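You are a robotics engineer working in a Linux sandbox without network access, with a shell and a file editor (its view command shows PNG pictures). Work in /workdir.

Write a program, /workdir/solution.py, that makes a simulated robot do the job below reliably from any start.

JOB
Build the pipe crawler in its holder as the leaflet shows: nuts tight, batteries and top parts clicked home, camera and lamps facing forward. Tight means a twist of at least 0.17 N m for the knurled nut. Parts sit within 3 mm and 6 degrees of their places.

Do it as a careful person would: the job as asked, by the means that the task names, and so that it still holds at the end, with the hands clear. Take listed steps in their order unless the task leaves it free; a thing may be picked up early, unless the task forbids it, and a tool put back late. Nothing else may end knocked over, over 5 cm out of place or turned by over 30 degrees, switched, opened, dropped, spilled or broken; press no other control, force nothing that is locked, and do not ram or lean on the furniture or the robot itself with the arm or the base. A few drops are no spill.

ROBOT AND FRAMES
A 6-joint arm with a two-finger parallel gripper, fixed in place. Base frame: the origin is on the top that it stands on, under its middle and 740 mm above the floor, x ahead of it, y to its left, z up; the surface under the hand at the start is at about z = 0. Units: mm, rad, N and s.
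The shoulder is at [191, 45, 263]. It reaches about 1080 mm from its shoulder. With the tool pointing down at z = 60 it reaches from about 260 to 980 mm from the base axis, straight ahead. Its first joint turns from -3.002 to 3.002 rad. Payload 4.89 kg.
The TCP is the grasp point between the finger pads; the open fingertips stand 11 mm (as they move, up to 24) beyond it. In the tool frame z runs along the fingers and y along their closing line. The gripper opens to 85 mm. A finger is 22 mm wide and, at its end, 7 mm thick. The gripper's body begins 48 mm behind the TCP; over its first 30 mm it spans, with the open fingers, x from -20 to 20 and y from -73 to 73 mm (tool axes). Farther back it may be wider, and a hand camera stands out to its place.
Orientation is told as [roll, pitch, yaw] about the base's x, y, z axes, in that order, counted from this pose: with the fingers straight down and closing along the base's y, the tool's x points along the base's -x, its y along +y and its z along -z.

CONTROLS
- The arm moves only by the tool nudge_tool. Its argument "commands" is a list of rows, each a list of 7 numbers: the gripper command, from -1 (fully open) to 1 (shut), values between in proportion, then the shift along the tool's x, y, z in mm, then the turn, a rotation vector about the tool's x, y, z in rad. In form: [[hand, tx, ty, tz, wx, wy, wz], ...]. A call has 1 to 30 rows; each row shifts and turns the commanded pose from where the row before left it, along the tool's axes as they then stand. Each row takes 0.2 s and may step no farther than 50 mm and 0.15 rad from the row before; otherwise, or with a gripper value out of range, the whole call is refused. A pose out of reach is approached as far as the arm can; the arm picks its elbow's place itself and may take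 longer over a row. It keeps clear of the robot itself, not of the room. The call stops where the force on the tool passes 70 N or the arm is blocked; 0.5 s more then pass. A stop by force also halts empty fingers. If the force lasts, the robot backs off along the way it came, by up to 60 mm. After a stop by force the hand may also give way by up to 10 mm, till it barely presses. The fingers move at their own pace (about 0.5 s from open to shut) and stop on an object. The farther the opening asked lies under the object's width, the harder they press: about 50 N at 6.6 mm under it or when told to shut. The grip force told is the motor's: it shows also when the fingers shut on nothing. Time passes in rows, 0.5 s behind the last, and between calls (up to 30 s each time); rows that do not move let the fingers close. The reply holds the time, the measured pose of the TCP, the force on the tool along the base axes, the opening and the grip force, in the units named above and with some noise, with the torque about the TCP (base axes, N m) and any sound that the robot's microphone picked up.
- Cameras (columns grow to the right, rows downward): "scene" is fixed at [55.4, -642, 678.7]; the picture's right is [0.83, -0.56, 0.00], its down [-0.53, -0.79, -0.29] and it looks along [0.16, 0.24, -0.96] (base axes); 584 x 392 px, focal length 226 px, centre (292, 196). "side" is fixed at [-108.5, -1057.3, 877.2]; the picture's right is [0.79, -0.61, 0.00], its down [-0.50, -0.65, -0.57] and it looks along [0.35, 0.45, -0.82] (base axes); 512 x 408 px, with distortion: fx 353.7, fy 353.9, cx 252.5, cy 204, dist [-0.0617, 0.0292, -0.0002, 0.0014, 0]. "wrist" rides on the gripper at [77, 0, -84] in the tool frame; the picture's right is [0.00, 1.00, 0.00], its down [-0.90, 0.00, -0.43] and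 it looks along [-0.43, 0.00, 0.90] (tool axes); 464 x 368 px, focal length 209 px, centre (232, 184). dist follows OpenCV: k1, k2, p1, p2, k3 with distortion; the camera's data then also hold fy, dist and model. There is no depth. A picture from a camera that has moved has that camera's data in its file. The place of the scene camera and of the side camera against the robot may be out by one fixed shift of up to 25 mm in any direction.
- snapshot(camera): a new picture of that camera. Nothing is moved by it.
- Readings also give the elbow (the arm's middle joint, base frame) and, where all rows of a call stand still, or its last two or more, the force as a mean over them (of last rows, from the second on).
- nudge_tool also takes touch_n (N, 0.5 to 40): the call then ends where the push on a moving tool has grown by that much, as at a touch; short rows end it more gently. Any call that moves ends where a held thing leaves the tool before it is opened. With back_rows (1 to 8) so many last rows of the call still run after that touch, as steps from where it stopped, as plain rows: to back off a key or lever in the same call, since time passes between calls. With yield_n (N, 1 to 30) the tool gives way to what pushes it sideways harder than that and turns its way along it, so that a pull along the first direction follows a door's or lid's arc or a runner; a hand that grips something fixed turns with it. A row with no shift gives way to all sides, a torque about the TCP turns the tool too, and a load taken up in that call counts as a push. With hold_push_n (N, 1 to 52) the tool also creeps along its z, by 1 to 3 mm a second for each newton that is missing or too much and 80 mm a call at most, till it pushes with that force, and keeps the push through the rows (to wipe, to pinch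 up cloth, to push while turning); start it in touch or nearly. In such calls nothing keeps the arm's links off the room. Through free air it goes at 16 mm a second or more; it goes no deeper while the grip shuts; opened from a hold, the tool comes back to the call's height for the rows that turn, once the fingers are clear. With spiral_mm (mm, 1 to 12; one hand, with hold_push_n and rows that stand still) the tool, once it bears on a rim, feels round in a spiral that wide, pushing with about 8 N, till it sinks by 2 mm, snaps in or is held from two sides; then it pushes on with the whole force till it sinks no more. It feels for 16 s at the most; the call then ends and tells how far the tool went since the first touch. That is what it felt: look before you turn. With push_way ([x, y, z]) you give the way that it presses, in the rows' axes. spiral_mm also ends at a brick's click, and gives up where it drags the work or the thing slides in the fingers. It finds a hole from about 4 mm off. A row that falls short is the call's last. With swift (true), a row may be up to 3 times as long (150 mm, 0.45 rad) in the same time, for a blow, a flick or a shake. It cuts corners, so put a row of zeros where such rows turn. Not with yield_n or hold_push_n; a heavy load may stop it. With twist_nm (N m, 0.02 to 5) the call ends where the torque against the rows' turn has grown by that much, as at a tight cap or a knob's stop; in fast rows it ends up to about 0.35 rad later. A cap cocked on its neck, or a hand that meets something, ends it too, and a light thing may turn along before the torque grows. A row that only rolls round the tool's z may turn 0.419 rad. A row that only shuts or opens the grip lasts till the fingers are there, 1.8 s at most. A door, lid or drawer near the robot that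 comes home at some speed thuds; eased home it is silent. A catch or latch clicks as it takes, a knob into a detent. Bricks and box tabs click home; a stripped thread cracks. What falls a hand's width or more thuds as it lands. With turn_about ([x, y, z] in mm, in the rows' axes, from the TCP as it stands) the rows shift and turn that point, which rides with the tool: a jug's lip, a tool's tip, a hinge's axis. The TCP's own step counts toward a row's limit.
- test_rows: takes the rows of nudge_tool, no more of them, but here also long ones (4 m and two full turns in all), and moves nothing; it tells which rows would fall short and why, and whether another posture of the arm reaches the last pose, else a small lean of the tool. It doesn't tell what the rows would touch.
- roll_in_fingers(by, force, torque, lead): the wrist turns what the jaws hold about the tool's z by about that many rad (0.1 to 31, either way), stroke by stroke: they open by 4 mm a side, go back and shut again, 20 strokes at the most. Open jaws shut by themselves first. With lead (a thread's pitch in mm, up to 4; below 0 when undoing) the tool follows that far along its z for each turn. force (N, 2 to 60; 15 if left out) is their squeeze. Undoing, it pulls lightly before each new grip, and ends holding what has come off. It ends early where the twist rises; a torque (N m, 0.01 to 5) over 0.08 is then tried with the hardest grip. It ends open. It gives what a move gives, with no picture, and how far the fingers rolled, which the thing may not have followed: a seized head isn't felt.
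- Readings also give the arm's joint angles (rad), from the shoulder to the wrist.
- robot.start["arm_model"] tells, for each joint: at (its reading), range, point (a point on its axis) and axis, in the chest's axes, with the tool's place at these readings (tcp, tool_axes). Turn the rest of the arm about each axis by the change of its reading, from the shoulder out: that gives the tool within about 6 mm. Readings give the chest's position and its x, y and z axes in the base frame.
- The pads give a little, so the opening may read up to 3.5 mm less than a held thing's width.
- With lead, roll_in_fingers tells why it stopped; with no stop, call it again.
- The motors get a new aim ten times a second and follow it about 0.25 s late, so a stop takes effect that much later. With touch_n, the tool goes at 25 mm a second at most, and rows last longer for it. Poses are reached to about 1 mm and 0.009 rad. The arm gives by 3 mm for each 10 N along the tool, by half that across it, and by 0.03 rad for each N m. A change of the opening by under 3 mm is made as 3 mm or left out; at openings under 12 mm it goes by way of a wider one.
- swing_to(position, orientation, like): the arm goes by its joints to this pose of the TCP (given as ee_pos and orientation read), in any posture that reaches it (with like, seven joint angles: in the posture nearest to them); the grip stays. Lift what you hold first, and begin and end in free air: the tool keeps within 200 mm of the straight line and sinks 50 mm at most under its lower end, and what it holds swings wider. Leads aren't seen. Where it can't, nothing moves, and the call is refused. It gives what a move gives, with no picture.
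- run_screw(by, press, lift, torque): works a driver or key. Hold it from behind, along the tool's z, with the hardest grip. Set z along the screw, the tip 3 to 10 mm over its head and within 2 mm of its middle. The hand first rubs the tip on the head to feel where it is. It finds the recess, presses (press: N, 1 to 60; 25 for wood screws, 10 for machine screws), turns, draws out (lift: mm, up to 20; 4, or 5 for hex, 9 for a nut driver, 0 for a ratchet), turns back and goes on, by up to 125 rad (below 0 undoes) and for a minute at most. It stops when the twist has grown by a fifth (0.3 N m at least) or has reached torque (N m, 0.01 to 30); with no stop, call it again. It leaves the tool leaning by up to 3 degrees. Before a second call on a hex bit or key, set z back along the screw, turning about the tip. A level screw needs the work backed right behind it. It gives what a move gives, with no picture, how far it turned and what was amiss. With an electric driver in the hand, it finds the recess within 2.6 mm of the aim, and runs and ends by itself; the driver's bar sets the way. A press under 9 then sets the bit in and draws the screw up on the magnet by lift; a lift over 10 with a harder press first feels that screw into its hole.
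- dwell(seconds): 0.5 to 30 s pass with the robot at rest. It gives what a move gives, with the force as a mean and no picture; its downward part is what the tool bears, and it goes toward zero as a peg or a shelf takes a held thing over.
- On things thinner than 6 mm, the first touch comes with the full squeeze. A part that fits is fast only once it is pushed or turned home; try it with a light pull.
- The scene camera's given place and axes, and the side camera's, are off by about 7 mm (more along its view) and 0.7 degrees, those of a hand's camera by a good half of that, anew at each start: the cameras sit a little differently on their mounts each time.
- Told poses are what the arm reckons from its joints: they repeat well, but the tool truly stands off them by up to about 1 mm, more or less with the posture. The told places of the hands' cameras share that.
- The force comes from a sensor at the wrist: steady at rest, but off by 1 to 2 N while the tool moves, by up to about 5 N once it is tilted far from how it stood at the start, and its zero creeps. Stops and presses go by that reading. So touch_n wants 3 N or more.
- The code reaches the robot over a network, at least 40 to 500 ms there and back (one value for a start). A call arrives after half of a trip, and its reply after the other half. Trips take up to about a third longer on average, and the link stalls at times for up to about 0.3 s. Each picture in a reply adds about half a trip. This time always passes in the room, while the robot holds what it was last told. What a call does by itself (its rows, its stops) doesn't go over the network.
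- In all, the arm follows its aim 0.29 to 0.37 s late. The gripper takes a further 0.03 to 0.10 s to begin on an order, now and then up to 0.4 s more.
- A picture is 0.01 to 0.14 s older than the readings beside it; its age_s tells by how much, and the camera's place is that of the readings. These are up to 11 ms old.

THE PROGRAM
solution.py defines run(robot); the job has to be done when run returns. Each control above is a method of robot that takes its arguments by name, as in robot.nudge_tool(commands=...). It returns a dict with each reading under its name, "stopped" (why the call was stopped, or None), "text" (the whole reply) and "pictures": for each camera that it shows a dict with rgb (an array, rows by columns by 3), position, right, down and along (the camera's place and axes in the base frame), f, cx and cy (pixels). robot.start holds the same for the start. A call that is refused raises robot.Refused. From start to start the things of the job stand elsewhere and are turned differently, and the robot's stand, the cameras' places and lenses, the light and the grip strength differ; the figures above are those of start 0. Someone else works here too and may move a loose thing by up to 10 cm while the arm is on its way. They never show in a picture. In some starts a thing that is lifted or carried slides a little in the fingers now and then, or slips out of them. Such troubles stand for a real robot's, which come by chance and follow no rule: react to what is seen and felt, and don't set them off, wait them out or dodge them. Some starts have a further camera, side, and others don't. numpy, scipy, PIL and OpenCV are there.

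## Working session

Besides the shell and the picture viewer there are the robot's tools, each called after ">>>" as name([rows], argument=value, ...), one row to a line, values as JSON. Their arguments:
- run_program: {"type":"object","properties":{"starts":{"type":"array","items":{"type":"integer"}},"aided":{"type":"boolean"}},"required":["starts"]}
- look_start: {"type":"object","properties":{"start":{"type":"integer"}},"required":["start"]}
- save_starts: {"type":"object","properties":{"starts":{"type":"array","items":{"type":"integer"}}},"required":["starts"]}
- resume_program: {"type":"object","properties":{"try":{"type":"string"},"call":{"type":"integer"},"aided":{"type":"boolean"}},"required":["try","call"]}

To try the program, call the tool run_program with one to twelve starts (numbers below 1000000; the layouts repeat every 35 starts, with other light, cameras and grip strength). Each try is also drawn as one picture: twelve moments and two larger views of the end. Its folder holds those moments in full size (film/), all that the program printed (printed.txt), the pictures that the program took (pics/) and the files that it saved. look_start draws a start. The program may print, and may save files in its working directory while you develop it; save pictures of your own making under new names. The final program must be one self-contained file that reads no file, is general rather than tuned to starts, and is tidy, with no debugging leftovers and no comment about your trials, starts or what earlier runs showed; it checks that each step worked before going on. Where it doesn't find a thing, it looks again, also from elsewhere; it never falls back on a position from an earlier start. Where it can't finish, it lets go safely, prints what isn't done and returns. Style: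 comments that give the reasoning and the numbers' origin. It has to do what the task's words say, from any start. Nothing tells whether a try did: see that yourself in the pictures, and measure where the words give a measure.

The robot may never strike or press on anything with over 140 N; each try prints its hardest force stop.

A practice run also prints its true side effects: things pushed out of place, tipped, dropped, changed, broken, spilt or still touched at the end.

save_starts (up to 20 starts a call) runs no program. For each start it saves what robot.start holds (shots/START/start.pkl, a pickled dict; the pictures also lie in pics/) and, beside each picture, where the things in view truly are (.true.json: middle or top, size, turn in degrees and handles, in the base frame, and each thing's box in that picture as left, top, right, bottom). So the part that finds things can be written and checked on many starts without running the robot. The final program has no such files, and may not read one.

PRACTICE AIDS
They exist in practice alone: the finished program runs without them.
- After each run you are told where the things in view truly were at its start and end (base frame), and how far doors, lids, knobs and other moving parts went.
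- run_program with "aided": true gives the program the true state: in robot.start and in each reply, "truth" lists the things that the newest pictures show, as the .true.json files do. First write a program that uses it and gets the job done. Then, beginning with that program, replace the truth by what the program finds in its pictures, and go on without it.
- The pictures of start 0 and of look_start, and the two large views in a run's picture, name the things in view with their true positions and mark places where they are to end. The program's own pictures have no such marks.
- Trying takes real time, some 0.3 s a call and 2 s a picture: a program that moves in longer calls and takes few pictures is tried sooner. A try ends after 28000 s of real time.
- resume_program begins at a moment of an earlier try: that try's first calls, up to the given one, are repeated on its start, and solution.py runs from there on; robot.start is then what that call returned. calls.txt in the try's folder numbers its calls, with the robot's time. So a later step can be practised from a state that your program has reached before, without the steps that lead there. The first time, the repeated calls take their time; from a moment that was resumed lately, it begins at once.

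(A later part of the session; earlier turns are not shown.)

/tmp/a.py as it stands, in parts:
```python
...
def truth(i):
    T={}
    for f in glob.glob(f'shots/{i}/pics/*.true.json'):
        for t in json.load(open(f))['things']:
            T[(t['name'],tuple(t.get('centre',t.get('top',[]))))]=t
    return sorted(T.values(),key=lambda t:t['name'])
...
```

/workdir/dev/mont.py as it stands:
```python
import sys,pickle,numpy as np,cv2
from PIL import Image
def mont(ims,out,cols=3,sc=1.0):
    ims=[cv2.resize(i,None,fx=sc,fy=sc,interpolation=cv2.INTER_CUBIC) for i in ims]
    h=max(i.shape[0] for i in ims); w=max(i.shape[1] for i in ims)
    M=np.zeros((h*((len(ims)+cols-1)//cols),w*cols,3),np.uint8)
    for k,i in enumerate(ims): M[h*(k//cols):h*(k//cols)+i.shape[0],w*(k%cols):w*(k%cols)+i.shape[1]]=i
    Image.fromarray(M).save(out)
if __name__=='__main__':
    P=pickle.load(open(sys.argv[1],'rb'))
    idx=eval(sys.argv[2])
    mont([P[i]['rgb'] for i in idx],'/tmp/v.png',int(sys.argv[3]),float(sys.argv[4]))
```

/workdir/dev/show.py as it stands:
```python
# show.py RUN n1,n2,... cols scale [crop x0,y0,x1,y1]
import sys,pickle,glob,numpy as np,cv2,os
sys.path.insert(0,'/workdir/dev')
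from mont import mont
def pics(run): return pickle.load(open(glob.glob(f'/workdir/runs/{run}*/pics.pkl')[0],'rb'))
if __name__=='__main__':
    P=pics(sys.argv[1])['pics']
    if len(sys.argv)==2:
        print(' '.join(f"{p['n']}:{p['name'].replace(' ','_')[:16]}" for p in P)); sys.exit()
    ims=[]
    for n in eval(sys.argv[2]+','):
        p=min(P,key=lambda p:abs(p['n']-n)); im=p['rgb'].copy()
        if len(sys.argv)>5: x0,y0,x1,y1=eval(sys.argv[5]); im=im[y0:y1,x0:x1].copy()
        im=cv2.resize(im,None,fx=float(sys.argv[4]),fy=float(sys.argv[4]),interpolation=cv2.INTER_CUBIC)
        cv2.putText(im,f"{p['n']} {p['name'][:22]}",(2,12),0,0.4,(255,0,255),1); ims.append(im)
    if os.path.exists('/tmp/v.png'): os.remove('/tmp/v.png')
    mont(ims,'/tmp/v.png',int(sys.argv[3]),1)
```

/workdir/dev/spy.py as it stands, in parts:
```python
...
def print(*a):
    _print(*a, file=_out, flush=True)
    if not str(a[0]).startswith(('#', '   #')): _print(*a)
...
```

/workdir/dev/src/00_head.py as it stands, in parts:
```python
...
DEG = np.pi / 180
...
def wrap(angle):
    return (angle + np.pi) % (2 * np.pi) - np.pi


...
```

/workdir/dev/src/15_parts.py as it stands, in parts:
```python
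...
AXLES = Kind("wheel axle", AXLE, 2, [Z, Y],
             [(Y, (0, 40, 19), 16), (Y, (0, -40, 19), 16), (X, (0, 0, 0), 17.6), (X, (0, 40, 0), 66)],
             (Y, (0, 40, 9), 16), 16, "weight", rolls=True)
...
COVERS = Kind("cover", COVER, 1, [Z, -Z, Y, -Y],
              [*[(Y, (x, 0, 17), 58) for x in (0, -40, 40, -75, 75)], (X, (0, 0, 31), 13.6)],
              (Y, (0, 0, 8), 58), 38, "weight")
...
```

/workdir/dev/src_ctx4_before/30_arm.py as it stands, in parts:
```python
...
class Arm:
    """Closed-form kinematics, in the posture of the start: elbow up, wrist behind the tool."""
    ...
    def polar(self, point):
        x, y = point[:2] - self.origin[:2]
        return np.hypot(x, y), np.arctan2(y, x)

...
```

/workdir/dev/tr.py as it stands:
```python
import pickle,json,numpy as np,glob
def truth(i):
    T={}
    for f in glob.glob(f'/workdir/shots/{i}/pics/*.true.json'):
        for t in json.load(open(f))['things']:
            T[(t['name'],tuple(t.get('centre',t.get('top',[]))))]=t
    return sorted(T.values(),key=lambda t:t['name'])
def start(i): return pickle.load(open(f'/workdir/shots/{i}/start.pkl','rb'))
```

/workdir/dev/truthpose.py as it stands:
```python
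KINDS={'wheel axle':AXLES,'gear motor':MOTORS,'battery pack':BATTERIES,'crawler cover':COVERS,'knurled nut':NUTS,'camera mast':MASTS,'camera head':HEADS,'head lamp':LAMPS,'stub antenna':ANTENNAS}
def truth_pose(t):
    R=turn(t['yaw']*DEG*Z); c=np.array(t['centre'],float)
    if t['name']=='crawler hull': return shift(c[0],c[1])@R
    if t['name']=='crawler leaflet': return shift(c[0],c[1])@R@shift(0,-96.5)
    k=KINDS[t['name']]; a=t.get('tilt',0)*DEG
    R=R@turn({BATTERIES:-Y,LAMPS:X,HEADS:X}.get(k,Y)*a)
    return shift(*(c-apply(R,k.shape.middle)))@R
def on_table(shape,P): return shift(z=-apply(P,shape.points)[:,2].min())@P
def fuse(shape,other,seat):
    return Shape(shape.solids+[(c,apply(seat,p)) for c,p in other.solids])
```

```bash
cd /workdir/dev/src; cat 58_look*  40_find*
```

```text
# -------------------------------------------------------------------------------- looking round

# Places in the hull's frame, in a ring: from 230 mm above them the camera covers the work area twice.
RING = [(-135, 130), (-380, 130), (-380, -160), (-135, -160), (135, -160), (380, -160), (380, 130), (135, 130)]
PART_HEIGHT = 55    # of the antenna when it stands; only the wheels are a little higher


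def calibrated(guess, views):
    """The share of the hull's outline that fits, its pose, and the camera's error on the hand.

    Each view shows the hull shifted by that error, which turns with the hand; so views from
    several sides tell the two apart. That gets the fit near enough to settle on the right edges.
    """
    guesses = [guess @ turn(yaw * DEG * Z) for yaw in range(-3, 4)]
    matches = [Search([view], []).best(HULL_IN_HOLDER, guesses, 21, 3, UPRIGHT) for view in views]
    seen = [(view, match.pose[:3, 3]) for view, match in zip(views, matches) if match.score > LIKELY]
    if len(seen) < 3:
        return 0.0, guess, np.eye(4)
    rates = np.vstack([np.c_[X, Y, -view.pose[:3, :3]] for view, _ in seen])
    x, y, *error = np.linalg.lstsq(rates, np.concatenate([place for _, place in seen]), rcond=None)[0]
    for view in views:
        view.pose = view.pose @ shift(*error)
    hull = Thing(HULL, frame(best_of(matches).pose[:3, 1], Z, (x, y, 0)))
    share = fit(hull, views, reaches=(4, 3, 2, 1.5, 1.5), mounting=MOUNTING)
    return share, hull.pose, inverse(views[0].told) @ views[0].pose


class Lookout:
    """Takes the hand camera about, and keeps the planner's idea of the table up to date."""

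    def __init__(self, robot):
        self.robot, self.hand, self.arm = robot, Hand(robot), Arm(robot.start)
        self.plan = Planner(self.arm, self.hand.pose)
        self.crawler = self.plan.crawler
        self.work = self.hand.pose[:3, 3] * (1, 1, 0)       # the middle of the work, as far as known
        self.camera_error = np.eye(4)

    def travel(self, pose, part=None, grasp=None):
        """Through free air, with the part in the fingers or else with them wide open."""
        goal = self.arm.solve(pose)
        if goal is None:
            raise Setback("out of reach")
        if part is None:
            self.hand.opening = 85
        load = NO_LOAD if part is None else load_balls(part.shape, grasp)
        self.hand.go(*self.plan.route(self.hand.joints, goal, max(self.hand.gap, self.hand.opening), load, part), pose)

    def view(self, picture, error=np.eye(4)):
        robot = [Thing(gripper_shape(round(self.hand.gap)), self.hand.pose), Thing(STAND, np.eye(4))]
        return ColourView(picture, self.work, error, robot, self.plan.things())

    def look(self):
        return self.view(self.robot.snapshot(camera="wrist")["pictures"]["wrist"], self.camera_error)

    def look_from(self, poses):
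        """The views from those of the tool poses that the hand can get to."""
        views = []
        for pose in poses:
            if pose is not None:
                with contextlib.suppress(Setback):
                    self.travel(pose)
                    views.append(self.look())
        return views

    def look_round(self, point, away, sides):
        """Views of a point from several sides, beginning with the one that the camera is on."""
        return self.look_from([self.plan.viewpoint(point, away, apply(turn(2 * np.pi * k / sides * Z), self.hand.pose[:3, 0]))
                               for k in range(sides)])

    def sweep(self, facing=None):
        """Views of the whole work area."""
        return self.look_from(self.plan.viewpoint(apply(self.crawler.pose, np.array([x, y, 0])), 230, facing)
                              for x, y in RING)

    # ------------------------------------------------------------------------ the first survey

    def survey(self):
        self.find_hull()
        self.find_surroundings()
        self.calibrate()
        self.plan.visited += [apply(self.crawler.pose, np.array([x, y, 0])) for x, y in RING]
        self.plan.loose = [Part(kind) for kind, _ in STEPS]
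        for facing in (None, unit(self.work)):
            if any(part.pose is None for part in self.plan.loose):
                self.name_parts(self.sweep(facing))
        self.plan.on_table += [part.middle for part in self.plan.loose if part.pose is not None]

    def find_hull(self):
        """The fixed camera suggests where the hull is, else the hand's; a look from above decides."""
        def overviews():
            yield self.view(self.robot.start["pictures"]["scene"])
            for way in (X, Y, -X, -Y):
                yield from self.look_from([self.plan.viewpoint(self.work + 80 * way, 400, -way)])

        for overview in overviews():
            guesses = ranked(Search([overview], []).upright(HULL_IN_HOLDER, self.work, 550, 6), FAINT)
            self.hand.go(shift(z=max(0, self.plan.clutter + 75 - self.hand.pose[2, 3])) @ self.hand.pose)
            for guess in guesses[:2]:
                place = guess.pose[:3, 3]
                self.plan.visited.append(place)
                for view in self.look_from([self.plan.viewpoint(place, 340)]):
                    match = best_of(Search([view], []).upright(HULL_IN_HOLDER, place, 120, 2))
                    if match.score > LIKELY:
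                        self.crawler.pose, self.work = match.pose, match.pose[:3, 3]
                        self.plan.on_table = list(apply(match.pose, np.vstack([np.zeros(3), box(250, 230, 0)])))
                        return
                self.plan.visited.pop()
        raise Impasse("the hull is nowhere to be seen")

    def find_surroundings(self):
        """The leaflet stands behind the work, and the crawler faces to its right as it does on the leaflet."""
        hull, views = self.crawler.pose, []
        places = [hull @ turn(half * np.pi * Z) @ shift(y=200) @ turn(yaw * DEG * Z)
                  for half in (0, 1) for yaw in range(-12, 13, 6)]
        for height in (self.plan.clutter + 70, self.plan.clutter + 150):
            # The camera sees 48 degrees to each side; leaning by 20 more takes in the leaflet's top.
            views += self.look_from(hull @ shift(z=height) @ turn(side * lean * DEG * X) @ frame(side * Y, -Z, np.zeros(3))
                                    for side in BOTH for lean in (-20, 20))
            search = Search(views, self.plan.things(), on_bench=False)
            leaflet = best_of(search.best(LEAFLET, poses, 380, 20) for poses in (places[:5], places[5:]))
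            if leaflet.score > LIKELY:
                break
        if leaflet.score < FAINT:
            raise Impasse("the leaflet is nowhere to be seen")
        if apply(inverse(hull), leaflet.pose[:3, 3])[1] < 0:
            self.crawler.pose = hull @ turn(np.pi * Z)
        self.plan.fixed.append(Thing(LEAFLET, leaflet.pose))
        bins = ranked(Search(views, self.plan.things(), on_bench=False).upright(BIN, self.work, 900, 2), FAINT)
        self.plan.fixed += [Thing(WALL, leaflet.pose), *[Thing(BIN, match.pose) for match in bins[:1]]]
        self.plan.clutter = PART_HEIGHT

    def calibrate(self):
        """Finds the hull's exact pose and the camera's true place on the hand together."""
        for away in (120, 160, 140):
            views = self.look_round(self.work + HULL_TOP * Z, away, 4)
            share, pose, error = calibrated(self.crawler.pose, views)
            if share > 0.5:
                self.crawler.pose, self.camera_error = pose, error
                return
        raise Impasse("the hull can't be measured")

    def name_parts(self, views):
        """Shares out the matches, the clearest first: a motor's black side would also pass for a lamp.

        Two like parts that lie close show as one patch; the second shows once the first is known.
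        """
        for _ in range(3):
            missing = collections.Counter(part.kind for part in self.plan.loose if part.pose is None)
            search = Search(views, self.plan.things())
            offers = [(match, kind) for kind, count in missing.items()
                      for match in ranked(search.near(kind, self.work, 650, count + 3), LIKELY)]
            for match, kind in sorted(offers, key=lambda offer: -offer[0].score):
                part = next((part for part in self.plan.loose if part.kind is kind and part.pose is None), None)
                if part and not any(Thing(kind.shape, match.pose).overlaps(thing) for thing in self.plan.things()):
                    part.pose = match.pose
            if not offers:
                return

    # ----------------------------------------------------------------------------- single parts

    def locate(self, part, least):
        """Measures the part from where the hand is; tells whether it scores that much."""
        search = Search([self.look()], self.plan.things(part))
        expected, other = search.best(part.shape, [part.pose], 8, 2), search.at(part.kind, part.middle)
        match = other if other.score > max(LIKELY, expected.score + SCATTER) else expected
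        if match.score > least:
            part.pose = match.pose
        return match.score > least

    def study(self, part, place, reach):
        """The best Match about a place, from close by and from three sides."""
        search = Search(self.look_round(place, 70 + reach, 3), self.plan.things(part))
        match = best_of(search.near(part.kind, place, reach, 2))
        if match.score < CERTAIN:
            leaning = search.anyhow(part.kind, place, reach)
            match = leaning if leaning.score > match.score + 2 * SCATTER else match
        return match

    def leads(self, part):
        """Places at which a lost part may be, each with a reach: ever farther from where it last was."""
        def likeliest(views, around, reach):
            search = Search(views, self.plan.things(part))
            seeds = search.seeds(part.shape, around, reach, 5, (part.shape.radius / 2, COVER_TOP))
            return [(seed, 60) for seed in sorted(seeds, key=lambda seed: -search.at(part.kind, seed).score)[:2]]

        if part.last_place is not None:
            yield from likeliest(self.look_round(part.last_place * (1, 1, 0), 230, 2), part.last_place, 260)
        for side in BOTH:
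            yield apply(self.crawler.pose, np.array([side * STUD_X, 0, HULL_TOP])), 110
        for facing in (None, unit(self.work)):
            yield from likeliest(self.sweep(facing), self.work, 750)

    def find(self, part):
        """Looks for a part that is lost."""
        best = NO_MATCH
        for place, reach in self.leads(part):
            best = best_of([best, self.study(part, place, reach)])
            if best.score > LIKELY:
                break
        if best.score < FAINT:
            raise Impasse(f"the {part.kind.name} is nowhere to be seen")
        part.pose = best.pose


# ------------------------------------------------------------------------------- finding things

# A pixel's tone is the logarithm of its brightness, of red over green and of green over blue, each
# taken against the bench in the same picture: that cancels the light and the camera's colour cast.
# The ranges hold some 95 % of each material's pixels in sample pictures of the kit.
TONES = np.array([[1 / 3, 1, 0], [1 / 3, -1, 1], [1 / 3, 0, -1]], np.float32)
PALETTE = {BLACK: ((-9, -0.9), (-0.12, 0.16), (-0.32, 0.4)),
           METAL: ((-0.9, 9), (-0.1, 0.06), (-0.22, -0.02)),
           YELLOW: ((-0.95, 9), (0.05, 0.3), (0.33, 9)),
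           ORANGE: ((-9, 9), (0.4, 0.72), (0.22, 0.9)),
           RED: ((-9, 9), (0.62, 9), (-0.25, 0.12)),
           GREEN: ((-1.5, 0), (-0.5, -0.2), (-0.14, 0.12)),
           BLUE: ((-9, -0.25), (-0.7, -0.12), (-9, -0.42)),
           PRINT: ((0, 9), (-0.35, -0.08), (-0.48, -0.22)),
           PAPER: ((-0.3, 9), (-0.09, 0.02), (-0.16, -0.06)),
           BENCH: ((-0.65, 0.35), (-0.035, 0.045), (-0.03, 0.04))}
BEIGE = np.array([0.075, 0.15])     # the bench's own two ratios; a colour cast shifts them by up to 0.07


class ColourView(View):
    """A view that knows how well each pixel agrees with each colour, from 0 to 1."""

    def __init__(self, picture, work, error=np.eye(4), robot=(), things=()):
        super().__init__(picture, error, robot)
        self.layers = {}
        tones = np.log(cv2.GaussianBlur(self.rgb, (0, 0), 0.6) + 12) @ TONES    # 12 damps the grain in the dark
        tones -= self.bench_tone(tones, work, things)
        tones[..., 2] += 0.065 * np.clip(tones[..., 0], -0.8, 0.4)              # shade is a little yellower
        self.colours = np.zeros((len(PALETTE), *tones.shape[:2]), np.float32)
        for colour, ranges in PALETTE.items():
            low, high = np.array(ranges, np.float32).T
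            blur = np.float32((0.2, 0.03, 0.03) if colour in (BENCH, PAPER) else (0.2, 0.07, 0.07))
            self.colours[colour] = np.exp(-(((tones - np.clip(tones, low, high)) / blur) ** 2).sum(-1))
        self.colours[:BENCH] *= 1 - self.colours[BENCH]
        self.colours[PAPER] = np.delete(self.colours, (METAL, BENCH), 0).max(0)  # with the kit printed on it
        self.strange = 1 - cv2.dilate(self.colours[BENCH], np.ones((5, 5)))      # colours bleed by 2 pixels

    def pixel_grid(self, step):
        return np.mgrid[:self.size[1]:step, :self.size[0]:step][::-1].transpose(1, 2, 0)

    def bench_tone(self, tones, work, things):
        """The commonest beige among the pixels that may show the table round the work."""
        pixels, tones = self.pixel_grid(5).reshape(-1, 2), tones[::5, ::5].reshape(-1, 3)
        rays = self.rays(pixels)
        spots = self.eye - rays * self.eye[2] / np.minimum(rays[:, 2:], -0.01)
        weights = (np.exp(-((spots - work) ** 2).sum(1) / 400 ** 2 - ((tones[:, 1:] - BEIGE) ** 2).sum(1) / 0.1 ** 2)
                   * np.isinf(self.nearest(pixels, things)) * ramp(tones[:, 0], 3.7, 4.3) + 1e-12)
        counts, *bins = np.histogram2d(*tones[:, 1:].T, 60, np.c_[BEIGE - 0.15, BEIGE + 0.15], weights=weights)
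        peak = np.unravel_index(cv2.GaussianBlur(counts, (0, 0), 3).argmax(), counts.shape)
        weights *= np.exp(-((tones[:, 1:] - (bins[0][peak[0]], bins[1][peak[1]])) ** 2).sum(1) / 0.03 ** 2) + 1e-12
        return np.average(tones, axis=0, weights=weights).astype(np.float32)

    def known(self, things):
        """The depth and colour of the robot and these things, at every second pixel."""
        grid = self.pixel_grid(2)
        depth, colour = np.full(grid.shape[:2], np.inf, np.float32), np.full(grid.shape[:2], -1)
        for thing in [*self.robot, *things]:
            key = thing.shape, thing.pose.tobytes()
            if key not in self.layers:
                rays = self.rays(grid.reshape(-1, 2))
                near = np.flatnonzero(self.passes(rays, thing))
                layer = np.full((len(rays), 2), 1e6, np.float32)
                layer[near] = np.transpose(thing.hit(self.eye, rays[near]))
                layer[np.isinf(layer[:, 0])] = 1e6
                # One cell more all round takes in the blurred rim.
                layer = layer.reshape(grid.shape)
                layer = np.where(layer < 1e6, layer, cv2.erode(layer, np.ones((3, 3))))
                covered = np.nonzero(layer[..., 0] < 1e6)
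                self.layers[key] = covered, *layer[covered].T
            covered, depths, colours = self.layers[key]
            colour[covered] = np.where(depths < depth[covered], colours, colour[covered])
            depth[covered] = np.minimum(depths, depth[covered])
        return depth, colour

    def tell(self, points, colours, known):
        """How well each point shows its colour, how strange it looks, and whether the picture can tell.

        It can't where a known thing hides the point, or lies behind it and may look the same.
        """
        pixels = self.project(points)
        column, row = np.moveaxis(np.clip(pixels + 0.5, 0, self.size - 1).astype(int), -1, 0)
        depth, behind = self.depth(points), known[1][row // 2, column // 2]
        telling = (self.frames(pixels) & (depth > 20) & (depth < known[0][row // 2, column // 2])
                   & (behind != colours) & (behind != PAPER) & ((behind != METAL) | (colours != BLACK)))
        strange = self.strange[row, column] * (behind < 0)
        return self.colours[colours, row, column] * telling, strange * telling, telling

    def samples(self, thing, count=400):
        """Points all over the thing as it shows from here and in a ring round it, with its colours."""
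        ahead = thing.middle - self.eye
        plane = frame(thing.pose[:3, np.abs(ahead @ thing.pose[:3, :3] / np.ptp(thing.shape.points, axis=0)).argmin()],
                      ahead, self.eye)
        corners = apply(inverse(plane) @ thing.pose, thing.shape.points)
        corners = corners[:, :2] / np.maximum(corners[:, 2:], 0.3 * np.linalg.norm(ahead))
        low, high = corners.min(0), corners.max(0)
        cell = np.sqrt((high - low).prod() / count)
        ring = round(np.sqrt(count) / 10)
        grid = np.meshgrid(*[np.arange(a - (ring - 0.5) * cell, b + ring * cell, cell) for a, b in zip(low, high)], 1)
        rays = np.concatenate(grid, axis=-1) @ plane[:3, :3].T
        layer = np.transpose(thing.hit(self.eye, rays.reshape(-1, 3))).reshape(*rays.shape[:2], 2)
        inside = np.isfinite(layer[..., 0])
        layer = np.where(inside[..., None], layer, 1e6).astype(np.float32)
        for _ in range(ring):
            layer = np.where(layer < 1e6, layer, cv2.erode(layer, np.ones((3, 3))))
        used = layer[..., 0] < 1e6
        return self.eye + rays[used] * layer[used][:, :1], layer[used][:, 1].astype(int), inside[used]


Match = collections.namedtuple("Match", "score pose")
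NO_MATCH, NO_SHIFT = Match(0.0, None), np.zeros((1, 3))
# A thing that is there scores 0.55 to 0.9, a look-alike under 0.5 as a rule, bare bench under 0.2.
FAINT, LIKELY, CERTAIN = 0.35, 0.52, 0.68
SCATTER = 0.04      # by how much one reading of the pictures has to beat a likelier one


def best_of(matches):
    return max(matches, key=lambda match: match.score, default=NO_MATCH)


def ranked(matches, least):
    return sorted((match for match in matches if match.score > least), key=lambda match: -match.score)


def shifts_within(span, step, rising=False):
    """A level disc of shifts, or a ball."""
    steps = np.arange(-round(span / step), round(span / step) + 1) * step
    shifts = np.array(list(itertools.product(steps, steps, steps if rising else [0])))
    return shifts[np.linalg.norm(shifts, axis=1) < span + step / 2]


class Search:
    """Looks for shapes in some views, among the things that are already known."""

    def __init__(self, views, others, on_bench=True):
        self.views, self.others, self.on_bench = views, others, on_bench
        self.known = {view: view.known(others) for view in views}

    def likeness(self, thing, views, shifts=NO_SHIFT, count=400):
        """For each shift of the thing: how well its colours fill its outline, less how far they spill over.

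        A rim that is neither bench nor a known thing counts as half a spill: that rules out the floor.
        The tenth of a view that the sums start from drags a mostly hidden thing down.
        """
        filled, seen, spilt, seen_round = np.array([[0], [0.1], [0.05], [0.1]]) * np.ones(len(shifts))
        for view in views:
            points, colours, inside = view.samples(thing, count)
            agrees, strange, telling = view.tell(points + shifts[:, None], colours, self.known[view])
            filled += agrees[:, inside].mean(1)
            seen += telling[:, inside].mean(1)
            spilt += np.maximum(agrees, strange * self.on_bench / 2)[:, ~inside].mean(1)
            seen_round += telling[:, ~inside].mean(1)
        return filled / seen - spilt / seen_round

    def shown(self, thing, view, shifts=NO_SHIFT):
        """The share of the thing on which the view can tell."""
        points, colours, inside = view.samples(thing)
        return view.tell(points + shifts[:, None], colours, self.known[view])[2][:, inside].mean()

    def seeds(self, shape, around, reach, count, heights):
        """The points within reach of a place at which a patch of the shape's colour and size stands out most."""
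        steps = np.arange(-reach - 3 * shape.radius, reach + 3 * shape.radius, shape.radius / 8)
        peaks = []
        for height in heights:
            points = np.concatenate(np.meshgrid(around[0] + steps, around[1] + steps, height), axis=-1)
            sums = np.zeros((*points.shape[:2], 2), np.float32)
            for view in self.views:
                agrees, _, telling = np.max([view.tell(points, colour, self.known[view])
                                             for colour in shape.main_colours], axis=0)
                sums += np.dstack([agrees, telling]) * (300 / np.linalg.norm(points - view.eye, axis=-1))[..., None] ** 4
            narrow, wide = [cv2.GaussianBlur(sums, (0, 0), width) for width in (3, 8)]
            patch = narrow[..., 0] / (narrow[..., 1] + wide[..., 1] / 5 + 1e-3) - wide[..., 0] / (wide[..., 1] + 1e-3)
            tops = ((patch == cv2.dilate(patch, np.ones((9, 9)))) & (patch > 0.04)
                    & (np.linalg.norm(points[..., :2] - around[:2], axis=-1) < reach))
            peaks += zip(patch[tops], points[tops])
        seeds = []
        for _, point in sorted(peaks, key=lambda peak: -peak[0]):
            if len(seeds) < count and all(np.linalg.norm(point - seed) > shape.radius for seed in seeds):
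                seeds.append(point)
        return seeds

    def best(self, shape, poses, span, step, slack=ON_TABLE, doubt=lambda pose: 0):
        """The Match that explains the views best, among these poses shifted by up to span."""
        if not self.views:
            return NO_MATCH
        coarse, fine = [shifts_within(*sizes, slack is ANYHOW) for sizes in ((span, step), (0.7 * step, step / 3))]
        first = Thing(shape, poses[0])
        away = {view: np.linalg.norm(first.middle - view.eye) for view in self.views}
        merit = {view: self.shown(first, view, coarse) / away[view] for view in self.views}
        views = [view for view in sorted(merit, key=merit.get)[-3:] if merit[view] >= max(merit.values()) / 2]
        for shifts in (coarse, fine):
            scores = [self.likeness(Thing(shape, pose), views, shifts) - doubt(pose) for pose in poses]
            rough = ranked((Match(row.max(), shift(*shifts[row.argmax()]) @ pose)
                            for row, pose in zip(scores, poses)), -np.inf)
            poses = [match.pose for match in rough[:50]]
        reach = max(3, *[step / 2 * view.focal / away[view] for view in views])
        found, tried = [], []
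        for score, pose in rough:
            if len(tried) < 12 and score > max(0.1, rough[0].score - 0.15) and all(
                    angle_between(pose, other) > 0.6 for other in tried):
                tried.append(pose)
                thing = Thing(shape, pose)
                share = fit(thing, views, slack, others=self.others, reaches=np.geomspace(reach, 1.5, 5))
                likeness = self.likeness(thing, views, count=1600)[0]
                if not any(thing.overlaps(other) for other in self.others if isinstance(other, Part)):
                    found.append(Match((2 * likeness + share) / 3 - doubt(pose), thing.pose))
        return best_of(found)

    def upright(self, shape, around, reach, count):
        """Matches of a long thing that stands on the table and looks the same from both ends."""
        turns = [turn(yaw * DEG * Z) for yaw in range(0, 180, 9)]
        return [self.best(shape, [shift(*seed[:2]) @ turned for turned in turns], shape.radius / 2, shape.radius / 10)
                for seed in self.seeds(shape, around, reach, count, [1.2 * shape.middle[2]])]

    def at(self, kind, place):
        """The best Match of a part that rests on the table about this place, likeliest on its usual face."""
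        poses = [shift(*place[:2]) @ turn(yaw * Z) @ kind.resting(up) for up in kind.ups for yaw in kind.yaws(up)]
        return self.best(kind.shape, poses, 0.8 * kind.shape.radius, kind.shape.radius / 6,
                         doubt=lambda pose: SCATTER / 2 * (pose[2, :3] @ kind.ups[0] < 0.9))

    def near(self, kind, around, reach, count):
        """Matches of a part on the table, at the likeliest places within reach of a point."""
        height = 1.3 * apply(kind.resting(kind.ups[0]), kind.shape.middle)[2]
        return [self.at(kind, seed) for seed in self.seeds(kind.shape, around, reach, count, [height])]

    def anyhow(self, kind, around, reach):
        """The best Match of a part that may lean or lie on something. It takes views from several sides."""
        matches = []
        for seed in self.seeds(kind.shape, around, reach, 3, range(15, 130, 15)):
            poses = [shift(*seed) @ turned @ shift(*-kind.shape.middle) for turned in kind.attitudes]
            matches.append(self.best(kind.shape, poses, 0.6 * kind.shape.radius, kind.shape.radius / 5, ANYHOW))
        match = best_of(matches)
        return match if match.pose is None else match._replace(pose=kind.plainest(match.pose))
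```

```bash
cd /workdir/dev/; cat src/35_fit*; cat build.sh spy.py load.py py; cat treach.py
```

```text
# ------------------------------------------------------------------- fitting shapes to pictures

# How far a pose may be out before a fit: shifts along and turns about x, y and z.
ON_TABLE = np.array([30, 30, 0.3, 0.01, 0.01, 0.5])
UPRIGHT = np.array([30, 30, 8, 0.01, 0.01, 0.5])
ANYHOW = np.array([30, 30, 30, 0.5, 0.5, 0.5])
MOUNTING = np.array([4, 4, 4, 0.008, 0.008, 0.008])         # as given for the hand camera


@functools.lru_cache(maxsize=None)
def gripper_shape(gap):
    """What the hand camera sees of the gripper, widened by 1.5 mm to take in its blurred rim."""
    solids = [*finger_solids(gap), box(24, 36, (-90, -50))]
    return Shape([(BLACK, (solid[:, None] + box(1.5, 1.5, 1.5)).reshape(-1, 3)) for solid in solids])


def screw(pose, motion, axes):
    """The pose, shifted along and turned about the axes of a frame."""
    return axes @ shift(*motion[:3]) @ turn(motion[3:]) @ inverse(axes) @ pose


def camera_pose(picture):
    pose = shift(*picture["position"])
    pose[:3, :3] = np.c_[picture["right"], picture["down"], picture["along"]]
    return pose


class View:
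    """A picture with its camera's pose, and the parts of the robot that may be in it."""

    def __init__(self, picture, error=np.eye(4), robot=()):
        self.told = camera_pose(picture)
        self.pose = self.told @ error
        self.robot = list(robot)
        self.rgb = picture["rgb"].astype(np.float32)
        self.size = np.array(self.rgb.shape[1::-1])
        # The given centre counts from the first pixel's corner, not from its middle.
        self.focal, self.centre = picture["f"], np.array([picture["cx"], picture["cy"]]) - 0.5

    @property
    def eye(self):
        return self.pose[:3, 3]

    def project(self, points):
        local = (points - self.eye) @ self.pose[:3, :3]
        return local[..., :2] / np.maximum(local[..., 2:], 1) * self.focal + self.centre

    def rays(self, pixels):
        """Through each pixel, one step of depth long."""
        return np.c_[(pixels - self.centre) / self.focal, np.ones(len(pixels))] @ self.pose[:3, :3].T

    def depth(self, points):
        return (points - self.eye) @ self.pose[:3, 2]

    def frames(self, pixels):
        return np.all((pixels > 2) & (pixels < self.size - 3), axis=-1)

    def passes(self, rays, thing):
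        """Which rays go through the ball round the thing."""
        ahead = thing.middle - self.eye
        return ahead @ ahead - np.maximum(unit(rays) @ ahead, 0) ** 2 < thing.shape.radius ** 2

    def nearest(self, pixels, things):
        """The depth at which each pixel meets the robot or one of the things."""
        rays, depth = self.rays(pixels), np.full(len(pixels), np.inf)
        for thing in [*self.robot, *things]:
            near = self.passes(rays, thing)
            if near.any():
                depth[near] = np.minimum(depth[near], thing.hit(self.eye, rays[near])[0])
        return depth

    def sees(self, points, things=()):
        pixels = self.project(points)
        return self.frames(pixels) & (self.depth(points) > 20) & (self.depth(points) < self.nearest(pixels, things))

    @staticmethod
    def sample(image, pixels):
        """The image's values at an array of (column, row) pairs, with two leading axes."""
        return cv2.remap(image, pixels.astype(np.float32), None, cv2.INTER_LINEAR, borderMode=cv2.BORDER_REPLICATE)

    def edges(self, thing, reach, others):
        """Pairs points of the thing's outline with the picture's edges up to reach pixels away.

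        Gives the points, the change of their pixel across the edge for each mm that they move,
        how many pixels they miss the edge by, and how sure that edge is (0 to 1).
        """
        mm_per_pixel = np.linalg.norm(thing.middle - self.eye) / self.focal
        points, ways = thing.shape.outline(apply(inverse(thing.pose), self.eye),
                                           max(2 * mm_per_pixel, thing.shape.radius / 30))
        points, ways = apply(thing.pose, points), ways @ thing.pose[:3, :3].T
        seen = self.sees(points, others)
        if not seen.any():
            return np.zeros((0, 3)), np.zeros((0, 3)), np.zeros(0), np.zeros(0)
        points, pixels = points[seen], self.project(points[seen])
        along = unit(self.project(points + 0.1 * ways[seen]) - pixels)
        across = along[:, ::-1] * (1, -1)
        steps = np.arange(-reach - 1, reach + 1.01, 0.25)
        line = pixels[:, None] + steps[:, None] * across[:, None]
        profile = sum(self.sample(self.rgb, line + k * along[:, None]) for k in (-1, 0, 1)) / 3
        contrast = np.linalg.norm(profile[:, 6:] - profile[:, :-6], axis=2)
        before, here, after = contrast[:, :-2], contrast[:, 1:-1], contrast[:, 2:]
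        # A strong edge wins, but only up to a point: a nearer one of fair contrast goes first.
        merit = np.sqrt(here) * (here >= after) * (here > before) * np.exp(-(steps[4:-4] / reach) ** 2)
        best = np.arange(len(points)), merit.argmax(1)
        misses = steps[4:-4][best[1]] + (before - after)[best] / 8 / np.minimum(
            (before - 2 * here + after)[best], -1e-3)
        slopes = np.c_[across * self.focal, -(across * (pixels - self.centre)).sum(1)] @ self.pose[:3, :3].T
        sureness = ramp(here[best], 6, 20) * (merit[best] > 0)
        return points, slopes / self.depth(points)[:, None], np.clip(misses, -reach, reach), sureness


def fit(thing, views, slack=ON_TABLE, others=(), reaches=(4, 2.5, 1.5, 1.5), mounting=None):
    """Moves the thing till its outline lies on the pictures' edges; gives the share that does.

    With a mounting slack, the camera's place on the hand is corrected along with it.
    """
    axes = shift(*thing.middle)
    prior = np.r_[slack, np.full(6, 1e-6) if mounting is None else mounting] ** -2.0
    moved, share = np.zeros(12), 0.0
    for reach in reaches:
        rows = [np.zeros((0, 15))]
        for view in views:
            points, slopes, misses, sureness = view.edges(thing, reach, others)
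            rates = [np.c_[slopes @ at[:3, :3], np.cross(points - at[:3, 3], slopes) @ at[:3, :3]]
                     for at in (axes, view.pose)]
            # Neighbouring points err alike, by about half a pixel: a view counts as 40 points at most.
            rows.append(np.c_[rates[0], -rates[1], misses, sureness, 4 * sureness * 40 / max(len(points), 40)])
        rows = np.vstack(rows)
        if len(rows) < 8:
            return 0.0
        rates, (misses, sureness, weights), step = rows[:, :12], rows[:, 12:].T, np.zeros(12)
        for width in (reach, reach / 2, reach / 3):
            weighted = rates.T * weights / (1 + ((misses - rates @ step) / width) ** 2) ** 2
            step = np.linalg.solve(weighted @ rates + np.diag(prior), weighted @ misses - prior * moved)
        moved += step
        thing.pose, axes = screw(thing.pose, step[:6], axes), shift(*axes[:3, :3] @ step[:3]) @ axes
        if mounting is not None:
            for view in views:
                view.pose = screw(view.pose, step[6:], view.pose)
        share = np.mean(sureness * np.exp(-(misses - rates @ step) ** 2))
    return share


#!/bin/bash
# build.sh final | dev [extra files]
cd /workdir/dev
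mode=$1; shift
case $mode in
 final) cat src/*.py > ../solution.py;;
 dev) cat src/*.py truthpose.py spy.py "$@" > ../solution.py;;
esac
python3 -c "exec(open('/workdir/solution.py').read())" && wc -l ../solution.py


# ======================= dev only
import pickle, time, traceback
np.set_printoptions(suppress=True, precision=2, linewidth=200)
_out = open('log.txt', 'w'); _print = print
def print(*a):
    _print(*a, file=_out, flush=True)
    if not str(a[0]).startswith(('#', '   #')): _print(*a)
LOG = []; CTX = {'b': None, 'tag': [], 'last': None, 'seen': []}
TXT = 300
def terr(kind, pose, T=None):
    T = T or CTX['last']
    if pose is None: return 'None'
    m = apply(pose, kind.shape.middle)
    ts = [t for t in T or [] if KINDS.get(t['name']) is kind]
    if not ts: return f'at {m.round()} up {pose[2, :3].round(2)}'
    t = min(ts, key=lambda t: np.linalg.norm(t['centre'] - m)); d = m - t['centre']; tilt = np.arccos(pose[2, 2].clip(-1, 1)) / DEG
    a = kind.askew(pose, truth_pose(t)) / DEG if kind is not NUTS else tilt - t['tilt']
    return f"err {d.round(1)} {a:.0f}deg tilt {tilt:.0f}/{t['tilt']} z {t['centre'][2]:.0f}" + ' !!' * bool(np.linalg.norm(d) > 3.5)
class Spy:
    def __init__(s, r): s.r = r; s.start = r.start; s.Refused = r.Refused; s.n = 0
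    def __getattr__(s, name):
        def call(**k):
            o = getattr(s.r, name)(**k); s.n += 1; b = CTX['b']; tag = '/'.join(CTX['tag'])
            if name == 'snapshot':
                CTX['last'] = o.get('truth'); CTX['seen'] += o.get('truth') or []
                p = dict(o['pictures'][k['camera']]); p.update(name=tag, n=s.n, gap=b.hand.gap, ee=b.hand.pose, truth=o.get('truth'), err=b.camera_error, crawler=b.crawler.pose,
                    seated=len(b.fitted), loose=[(x.kind.name, x.pose) for x in b.plan.loose], fixed=[x.pose for x in b.plan.fixed], cam=k['camera']); LOG.append(p)
            elif name != 'test_rows':
                opts = {a[:6]: v for a, v in k.items() if a != 'commands'}
                lines = [l for l in o['text'].split('\n') if not l.startswith('joints allow') and l.split(':')[0] not in ('t', 'ee_pos', 'orientation', 'contact_force', 'moment', 'finger_gap', 'finger_force', 'joint angles', 'elbow', 'chest position', 'chest axes', 'mean force', 'truth')]
                txt = ' | '.join(lines).replace('the force on the tool changed by as much as was asked', 'TOUCH').replace("; the commanded pose now lies on the row's line, as far along as the tool got", '').replace('; the commanded pose is now the measured one', '').replace('it sank and bears again, or is held from two sides', 'SANK').replace('the tool went since the first touch', 'went')
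                quiet = 'set_down' in tag and 'TOUCH' in txt and k.get('touch_n') == 4 and 'heard' not in txt
                if not quiet and ((opts and 'touch_n' not in k) or o['stopped'] or 'heard' in txt):
                    e = CTX.get('end'); d = (np.array(o['ee_pos']) - e[:3, 3]) if e is not None else np.full(3, 99)
                    print(f"   #{s.n} {name[:4]} {opts} d={(d if abs(d).max() < 60 else np.array(o['ee_pos'])).round(1)} F={o['contact_force']} gap={o['finger_gap']} {txt[:TXT]}".replace("'", ''))
            return o
        return call
def say(*a): b = CTX['b']; print(f"#{b.robot.n} t={b.hand.reply['t']:.0f}", *a)
def traced(name, show=None, cls=None):
    cls = cls or Builder; old = getattr(cls, name)
    def new(self, *a, **k):
        CTX['tag'].append(name + ''.join(' ' + x.kind.name for x in a if isinstance(x, Part))); before = CTX['b'].crawler.pose; t0 = time.process_time()
        try: out = old(self, *a, **k)
        finally: CTX['tag'].pop()
        if show: say(name, *show(self, out, before, *a), f'cpu {time.process_time() - t0:.0f}' * (time.process_time() - t0 > 3))
        return out
    setattr(cls, name, new)
def dpose(a, b):
    E = inverse(a) @ b; return f"{E[:3, 3].round(1)} {(turn_vector(E) / DEG).round(1)}"
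def run(robot, inner=run):
    t0 = time.process_time(); init = Builder.__init__
    def hooked(self, r): CTX['b'] = self; init(self, r)
    Builder.__init__ = hooked
    try: inner(Spy(robot))
    except Exception: print(traceback.format_exc()[-1500:])
    print('cpu', round(time.process_time() - t0), 'pics', len(LOG))
    pickle.dump(dict(start=robot.start, pics=LOG), open('pics.pkl', 'wb'))
_best = Search.best
def _logged(self, shape, *a, **k):
    m = _best(self, shape, *a, **k); CTX.setdefault('scores', []).append(m); return m
Search.best = _logged
def scores(n): out = [round(float(m.score), 2) for m in CTX.get('scores', [])[-n:]]; CTX['scores'] = []; return out
def hull_err(s):
    t = [t for t in CTX['seen'] if t['name'] == 'crawler hull']
    return dpose(truth_pose(t[-1]), s.crawler.pose) if t else s.crawler.pose[:3, 3]
traced('find_hull', lambda s, o, c: (scores(9), hull_err(s)))
traced('find_surroundings', lambda s, o, c: (scores(9), [apply(inverse(s.crawler.pose), t.pose[:3, 3])[:2].round() for t in s.plan.fixed[1:]]))
traced('calibrate', lambda s, o, c, *a: (dpose(np.eye(4), s.camera_error), 'hull', hull_err(s)))
def _named(s, o, c, v):
    sc = {m.pose.tobytes(): m.score for m in CTX['scores'] if m.pose is not None}; CTX['scores'] = []
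    errs = [(p, terr(p.kind, p.pose, CTX['seen'])) for p in s.plan.loose]
    return len(v), *[f"{p.kind.name.split()[-1]} {sc.get(p.pose.tobytes(), 0) if p.pose is not None else 0:.2f}" + f' ({e})' * ('!!' in e or e == 'None') for p, e in errs]
traced('name_parts', _named)
traced('locate', lambda s, o, c, p, l: (p.kind.name, scores(2), o, terr(p.kind, p.pose)))
traced('study', lambda s, o, c, p, place, r: (p.kind.name, place.round(), scores(5), terr(p.kind, o.pose)))
traced('find', lambda s, o, c, p: (p.kind.name, terr(p.kind, p.pose), p.middle.round()))
traced('take', lambda s, o, c, m: ('move' if m.seat is None else 'seat', 'LODGED' * m.lodged, 'gap', s.hand.gap, 'of', m.grasp.width, 'play %.0f' % m.grasp.play * (m.grasp.play > 0), 'r %.0f' % s.arm.polar(m.source[:3, 3])[0], 'DARING' * s.plan.daring))
traced('set_down'); traced('fit_in'); traced('inspect'); traced('recover', lambda *a: ())
traced('measure_seat', lambda s, o, c, seat, *a: (dpose(c @ seat, o),))
def _seat(s, o, c, k, pose, views, others):
    t = Thing(k.shape, pose); q = fit(t, views, IN_SEAT, others); return k.name, len(views), f'{q:.2f}', o, dpose(pose, t.pose), terr(k, pose)
traced('in_seat', _seat)
_clasp = Hand.clasp
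def _clasp2(self):
    out = _clasp(self); print(f'   #{self.robot.n} clasp gap {self.gap} lean {np.arccos(-self.pose[2, 2].clip(-1, 1)) / DEG:.0f} force {self.reply["finger_force"]}'); return out
Hand.clasp = _clasp2
_touch = Hand.touch
def _touch2(self, pose):
    CTX['end'] = shift(z=2 if any('fit_in' in t for t in CTX['tag']) else SLIDE + 4) @ pose; return _touch(self, pose)
Hand.touch = _touch2
import glob,sys,time,pickle
for f in sorted(glob.glob('/workdir/dev/src/*.py')): exec(compile(open(f).read(),f,'exec'))
exec(open('/workdir/dev/truthpose.py').read())
from tr import *
np.set_printoptions(suppress=True,precision=2,linewidth=170)
from show import pics
from mont import mont
import os
def view_of(p,start):
    cit=inverse(Hand(type('R',(),{'start':start})).pose)@camera_pose(start['pictures']['wrist'])
    tool=camera_pose(p)@inverse(cit)
    v=View(p,p['err'],[Thing(gripper_shape(round(p['gap'])),tool),Thing(STAND,np.eye(4))]); v.tool=tool; v.p=p
    return v
def overlay(v,things,sc=3,crop=None,others=()):
    im=cv2.resize(v.rgb.astype(np.uint8),None,fx=sc,fy=sc,interpolation=cv2.INTER_CUBIC); allp=[]
    for k,t in enumerate(things):
        pts,_=t.shape.outline(apply(inverse(t.pose),v.eye),np.linalg.norm(t.middle-v.eye)/v.focal*1.5); pts=apply(t.pose,pts); pts=pts[v.sees(pts,others)]
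        px=(v.project(pts)+.5)*sc-.5; allp.append(px)
        for x,y in px: im[min(int(round(y)),len(im)-1),int(round(x))]=[(255,0,255),(0,255,255),(0,255,0)][k%3]
    if crop:
        c=((v.project(things[0].middle)+.5)*sc).astype(int); w,h=crop; x0=int(np.clip(c[0]-w//2,0,im.shape[1]-w)); y0=int(np.clip(c[1]-h//2,0,im.shape[0]-h)); im=im[y0:y0+h,x0:x0+w]
    return im
def save(ims,cols,sc=1):
    if os.path.exists('/tmp/v.png'): os.remove('/tmp/v.png')
    mont(ims,'/tmp/v.png',cols,sc)
def cview_of(p,start):
    v0=view_of(p,start); H=p['crawler']
    v=ColourView(p,H[:3,3] if H is not None else v0.tool[:3,3]*(1,1,0),p['err'],v0.robot); v.tool=v0.tool; v.p=p; return v
CC=np.array([(0,0,0),(150,150,255),(255,255,0),(255,140,0),(255,0,0),(0,200,0),(0,0,255),(0,255,255),(255,255,255),(150,130,90)],float)
def paint(v):
    c=v.colours.copy(); c[PAPER]*=1.01; k=c.argmax(0); m=c.max(0)[...,None].clip(0,1); return (CC[k]*m+(1-m)*np.array([255,0,255])*.6).astype(np.uint8)
def perr(kind,pose,T):
    """error to nearest truth of this kind: mm, degrees (modulo twins)"""
    ts=[t for t in T if KINDS.get(t['name']) is kind]; m=apply(pose,kind.shape.middle)
    if not ts: return 999,999,None
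    t=min(ts,key=lambda t:np.linalg.norm(t['centre']-m)); P=truth_pose(t)
    a=min(angle_between(pose@w,P) for w in kind.twins)/DEG
    if kind is AXLES: a=np.arccos(abs(pose[:3,1]@P[:3,1]).clip(0,1))/DEG
    if kind is NUTS: a=np.arccos((pose[:3,2]@P[:3,2]).clip(-1,1))/DEG
    return np.linalg.norm(t['centre']-m),a,t
ALL=[COVERS,AXLES,BATTERIES,NUTS,ANTENNAS,HEADS,MOTORS,LAMPS,MASTS]
def planner_at(D,n):
    p=min(D['pics'],key=lambda p:abs(p['n']-n)); s=D['start']; P=Planner(Arm(s),shift(*s['ee_pos'])); H=P.crawler.pose=p['crawler']; P.clutter=55
    P.fixed+=[Thing(sh,q) for sh,q in zip((LEAFLET,WALL,BIN),p['fixed'][1:])]
    K={k.name:k for k in ALL}; P.loose=[Part(K[a],b) for a,b in p['loose']]
    first=next(q for q in D['pics'] if q['loose'] and all(b is not None for a,b in q['loose']))
    P.on_table=list(apply(H,np.vstack([np.zeros(3),box(250,230,0)])))+[apply(b,K[a].shape.middle) for a,b in first['loose']]
    P.visited+=[apply(H,np.array([x,y,0])) for x,y in RING]
    for k,seat in STEPS[:p['seated']]: P.crawler.shape=P.crawler.shape.joined(k.shape,seat)
    return P,p
#!/bin/bash
cd /workdir/dev; rm -f /tmp/v.png; OMP_NUM_THREADS=1 exec python3 - "$@"
from load import *
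D=pics('014_start112'); P,p=planner_at(D,314); P.loose=[]
for kind in [k for k in ALL if k.name.split()[-1] in sys.argv[1:]]:
    print(kind.name)
    for r in (960,1000,1025,1050,1070):
        row=''
        for yaw in range(0,360,15):
            part=Part(kind,shift(60)@turn(-.71*Z)@shift(r)@turn(yaw*DEG*Z)@kind.resting(kind.ups[0])); P.loose=[part]; P.on_table=P.on_table[:22]+[part.middle]; c='-'
            for P.daring in (False,True):
                g=next(P.grasps(part,part.pose),None)
                if g: c=str(round(g.play/20/(11*DEG))) if g.play else ('e' if abs(g.tool[2,1])>.9 else '.'); break
            row+=c
        print(r,row,flush=True)
```

```bash
cd /workdir/dev; cat tplan.py; cat truthpose.py | head -60; ./py <<'EOF'
from load import *
for i in list(range(35))+[42]:
    T=truth(i); s=start(i); A=Arm(s); out=[]
    for t in T:
        if t['name'] in KINDS:
            r,b=A.polar(np.array(t['centre']))
            if r>950: 
                P=truth_pose(t); k=KINDS[t['name']]; ax={COVERS:0,AXLES:1}.get(k,2); a=P[:3,ax]; out.append(f"{t['name'].split()[-1]} {r:.0f} {abs(wrap(2*(np.arctan2(a[1],a[0])-b))/2)/DEG:.0f}")
    print(i,out)
EOF
```

```text
exec(open('load.py').read())
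H={}
def scene(i,rng=None):
    s=start(i); P=Planner(Arm(s),shift(*s['ee_pos'])); T=truth(i)
    for t in T:
        if t['name']=='crawler hull': P.crawler.pose=truth_pose(t)
        elif t['name']=='crawler leaflet': P.fixed+=[Thing(LEAFLET,truth_pose(t)),Thing(WALL,truth_pose(t))]
        elif t['name'] in KINDS:
            if rng is not None: t=dict(t,yaw=rng.uniform(-180,180))
            k=KINDS[t['name']]; P.loose.append(Part(k,on_table(k.shape,truth_pose(t))))
    if P.crawler.pose is None: return None,None
    P.on_table=[t.middle for t in [P.crawler,*P.loose]]+list(apply(P.crawler.pose,box(250,230,0)))
    P.clutter=55
    return P,s
if __name__=='__main__':
  rng=np.random.default_rng(int(sys.argv[2])) if len(sys.argv)>2 else None
  for i in eval(sys.argv[1]):
    P,s=scene(i,rng)
    if P is None: print(i,'no hull'); continue
    t0=time.time(); q=np.delete(s['joint angles'],2); log=[]
    for part in P.loose:
        if P.hemmed_in(part):
            m=P.move_aside(part); log.append(f'aside {part.kind.name} {bool(m) or "FAIL"}')
            if m: part.pose=m.target
    for kind,seat in STEPS:
        c=[p for p in P.loose if p.kind is kind]
        if not c: continue
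        part=c[0]; n=0
        while True:
            m=P.next_move(part,seat)
            r=P.arm.polar(part.middle)
            if m is None:
                log.append(f'FAIL {kind.name} r={r[0]:.0f} x-az={wrap(np.arctan2(part.pose[1,0],part.pose[0,0])-r[1])/DEG:.0f} n={n}'); break
            n+=1
            if P.daring: log.append('daring '+kind.name)
            try:
                a=P.arm.solve(corridor(m.source@m.grasp.tool)[0]); b=P.arm.solve(corridor(m.target@m.grasp.tool)[0])
                P.route(q,a,85); P.route(a,b,m.grasp.width,load_balls(part.shape,m.grasp),part); q=b
            except Setback as e: log.append(f'ROUTE {kind.name}')
            e=P.effort(m.source@m.grasp.tool)
            if e>3: log.append(f'eff {kind.name} {e:.1f} r={r[0]:.0f}')
            part.pose=m.target
            if m.seat is not None: break
        P.loose.remove(part); P.crawler.shape=P.crawler.shape.joined(kind.shape,seat); log.append(n)
    print(i,f'{time.time()-t0:.1f}s',''.join(str(x) for x in log if isinstance(x,int)),[x for x in log if isinstance(x,str)],flush=True)
KINDS={'wheel axle':AXLES,'gear motor':MOTORS,'battery pack':BATTERIES,'crawler cover':COVERS,'knurled nut':NUTS,'camera mast':MASTS,'camera head':HEADS,'head lamp':LAMPS,'stub antenna':ANTENNAS}
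def truth_pose(t):
    R=turn(t['yaw']*DEG*Z); c=np.array(t['centre'],float)
    if t['name']=='crawler hull': return shift(c[0],c[1])@R
    if t['name']=='crawler leaflet': return shift(c[0],c[1])@R@shift(0,-96.5)
    k=KINDS[t['name']]; a=t.get('tilt',0)*DEG
    R=R@turn({BATTERIES:-Y,LAMPS:X,HEADS:X}.get(k,Y)*a)
    return shift(*(c-apply(R,k.shape.middle)))@R
def on_table(shape,P): return shift(z=-apply(P,shape.points)[:,2].min())@P
def fuse(shape,other,seat):
    return Shape(shape.solids+[(c,apply(seat,p)) for c,p in other.solids])
0 ['antenna 965 47']
1 ['mast 995 61', 'lamp 970 29']
2 []
3 []
4 ['mast 955 40', 'cover 956 58']
5 ['cover 1009 58', 'lamp 1017 22']
6 ['head 993 49']
7 ['mast 1019 30', 'antenna 1025 82']
8 []
9 ['mast 1019 56', 'lamp 972 50']
10 ['lamp 1052 26']
11 []
12 ['mast 998 6', 'lamp 1053 55', 'nut 972 44']
13 []
14 []
15 []
16 ['nut 1039 43']
17 ['axle 954 34']
18 ['lamp 990 41']
19 []
20 ['head 974 43', 'cover 952 3']
21 ['antenna 990 21']
22 ['antenna 995 68']
23 []
24 ['mast 987 80', 'cover 1028 71']
25 ['lamp 1034 0', 'nut 965 32']
26 []
27 ['nut 962 35', 'nut 1012 27']
28 []
29 ['lamp 1001 15']
30 ['head 978 69', 'nut 952 27']
31 ['lamp 952 2']
32 ['head 991 74']
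33 ['mast 1031 13']
34 ['antenna 1039 20']
42 ['mast 1019 30', 'antenna 1024 82']
```

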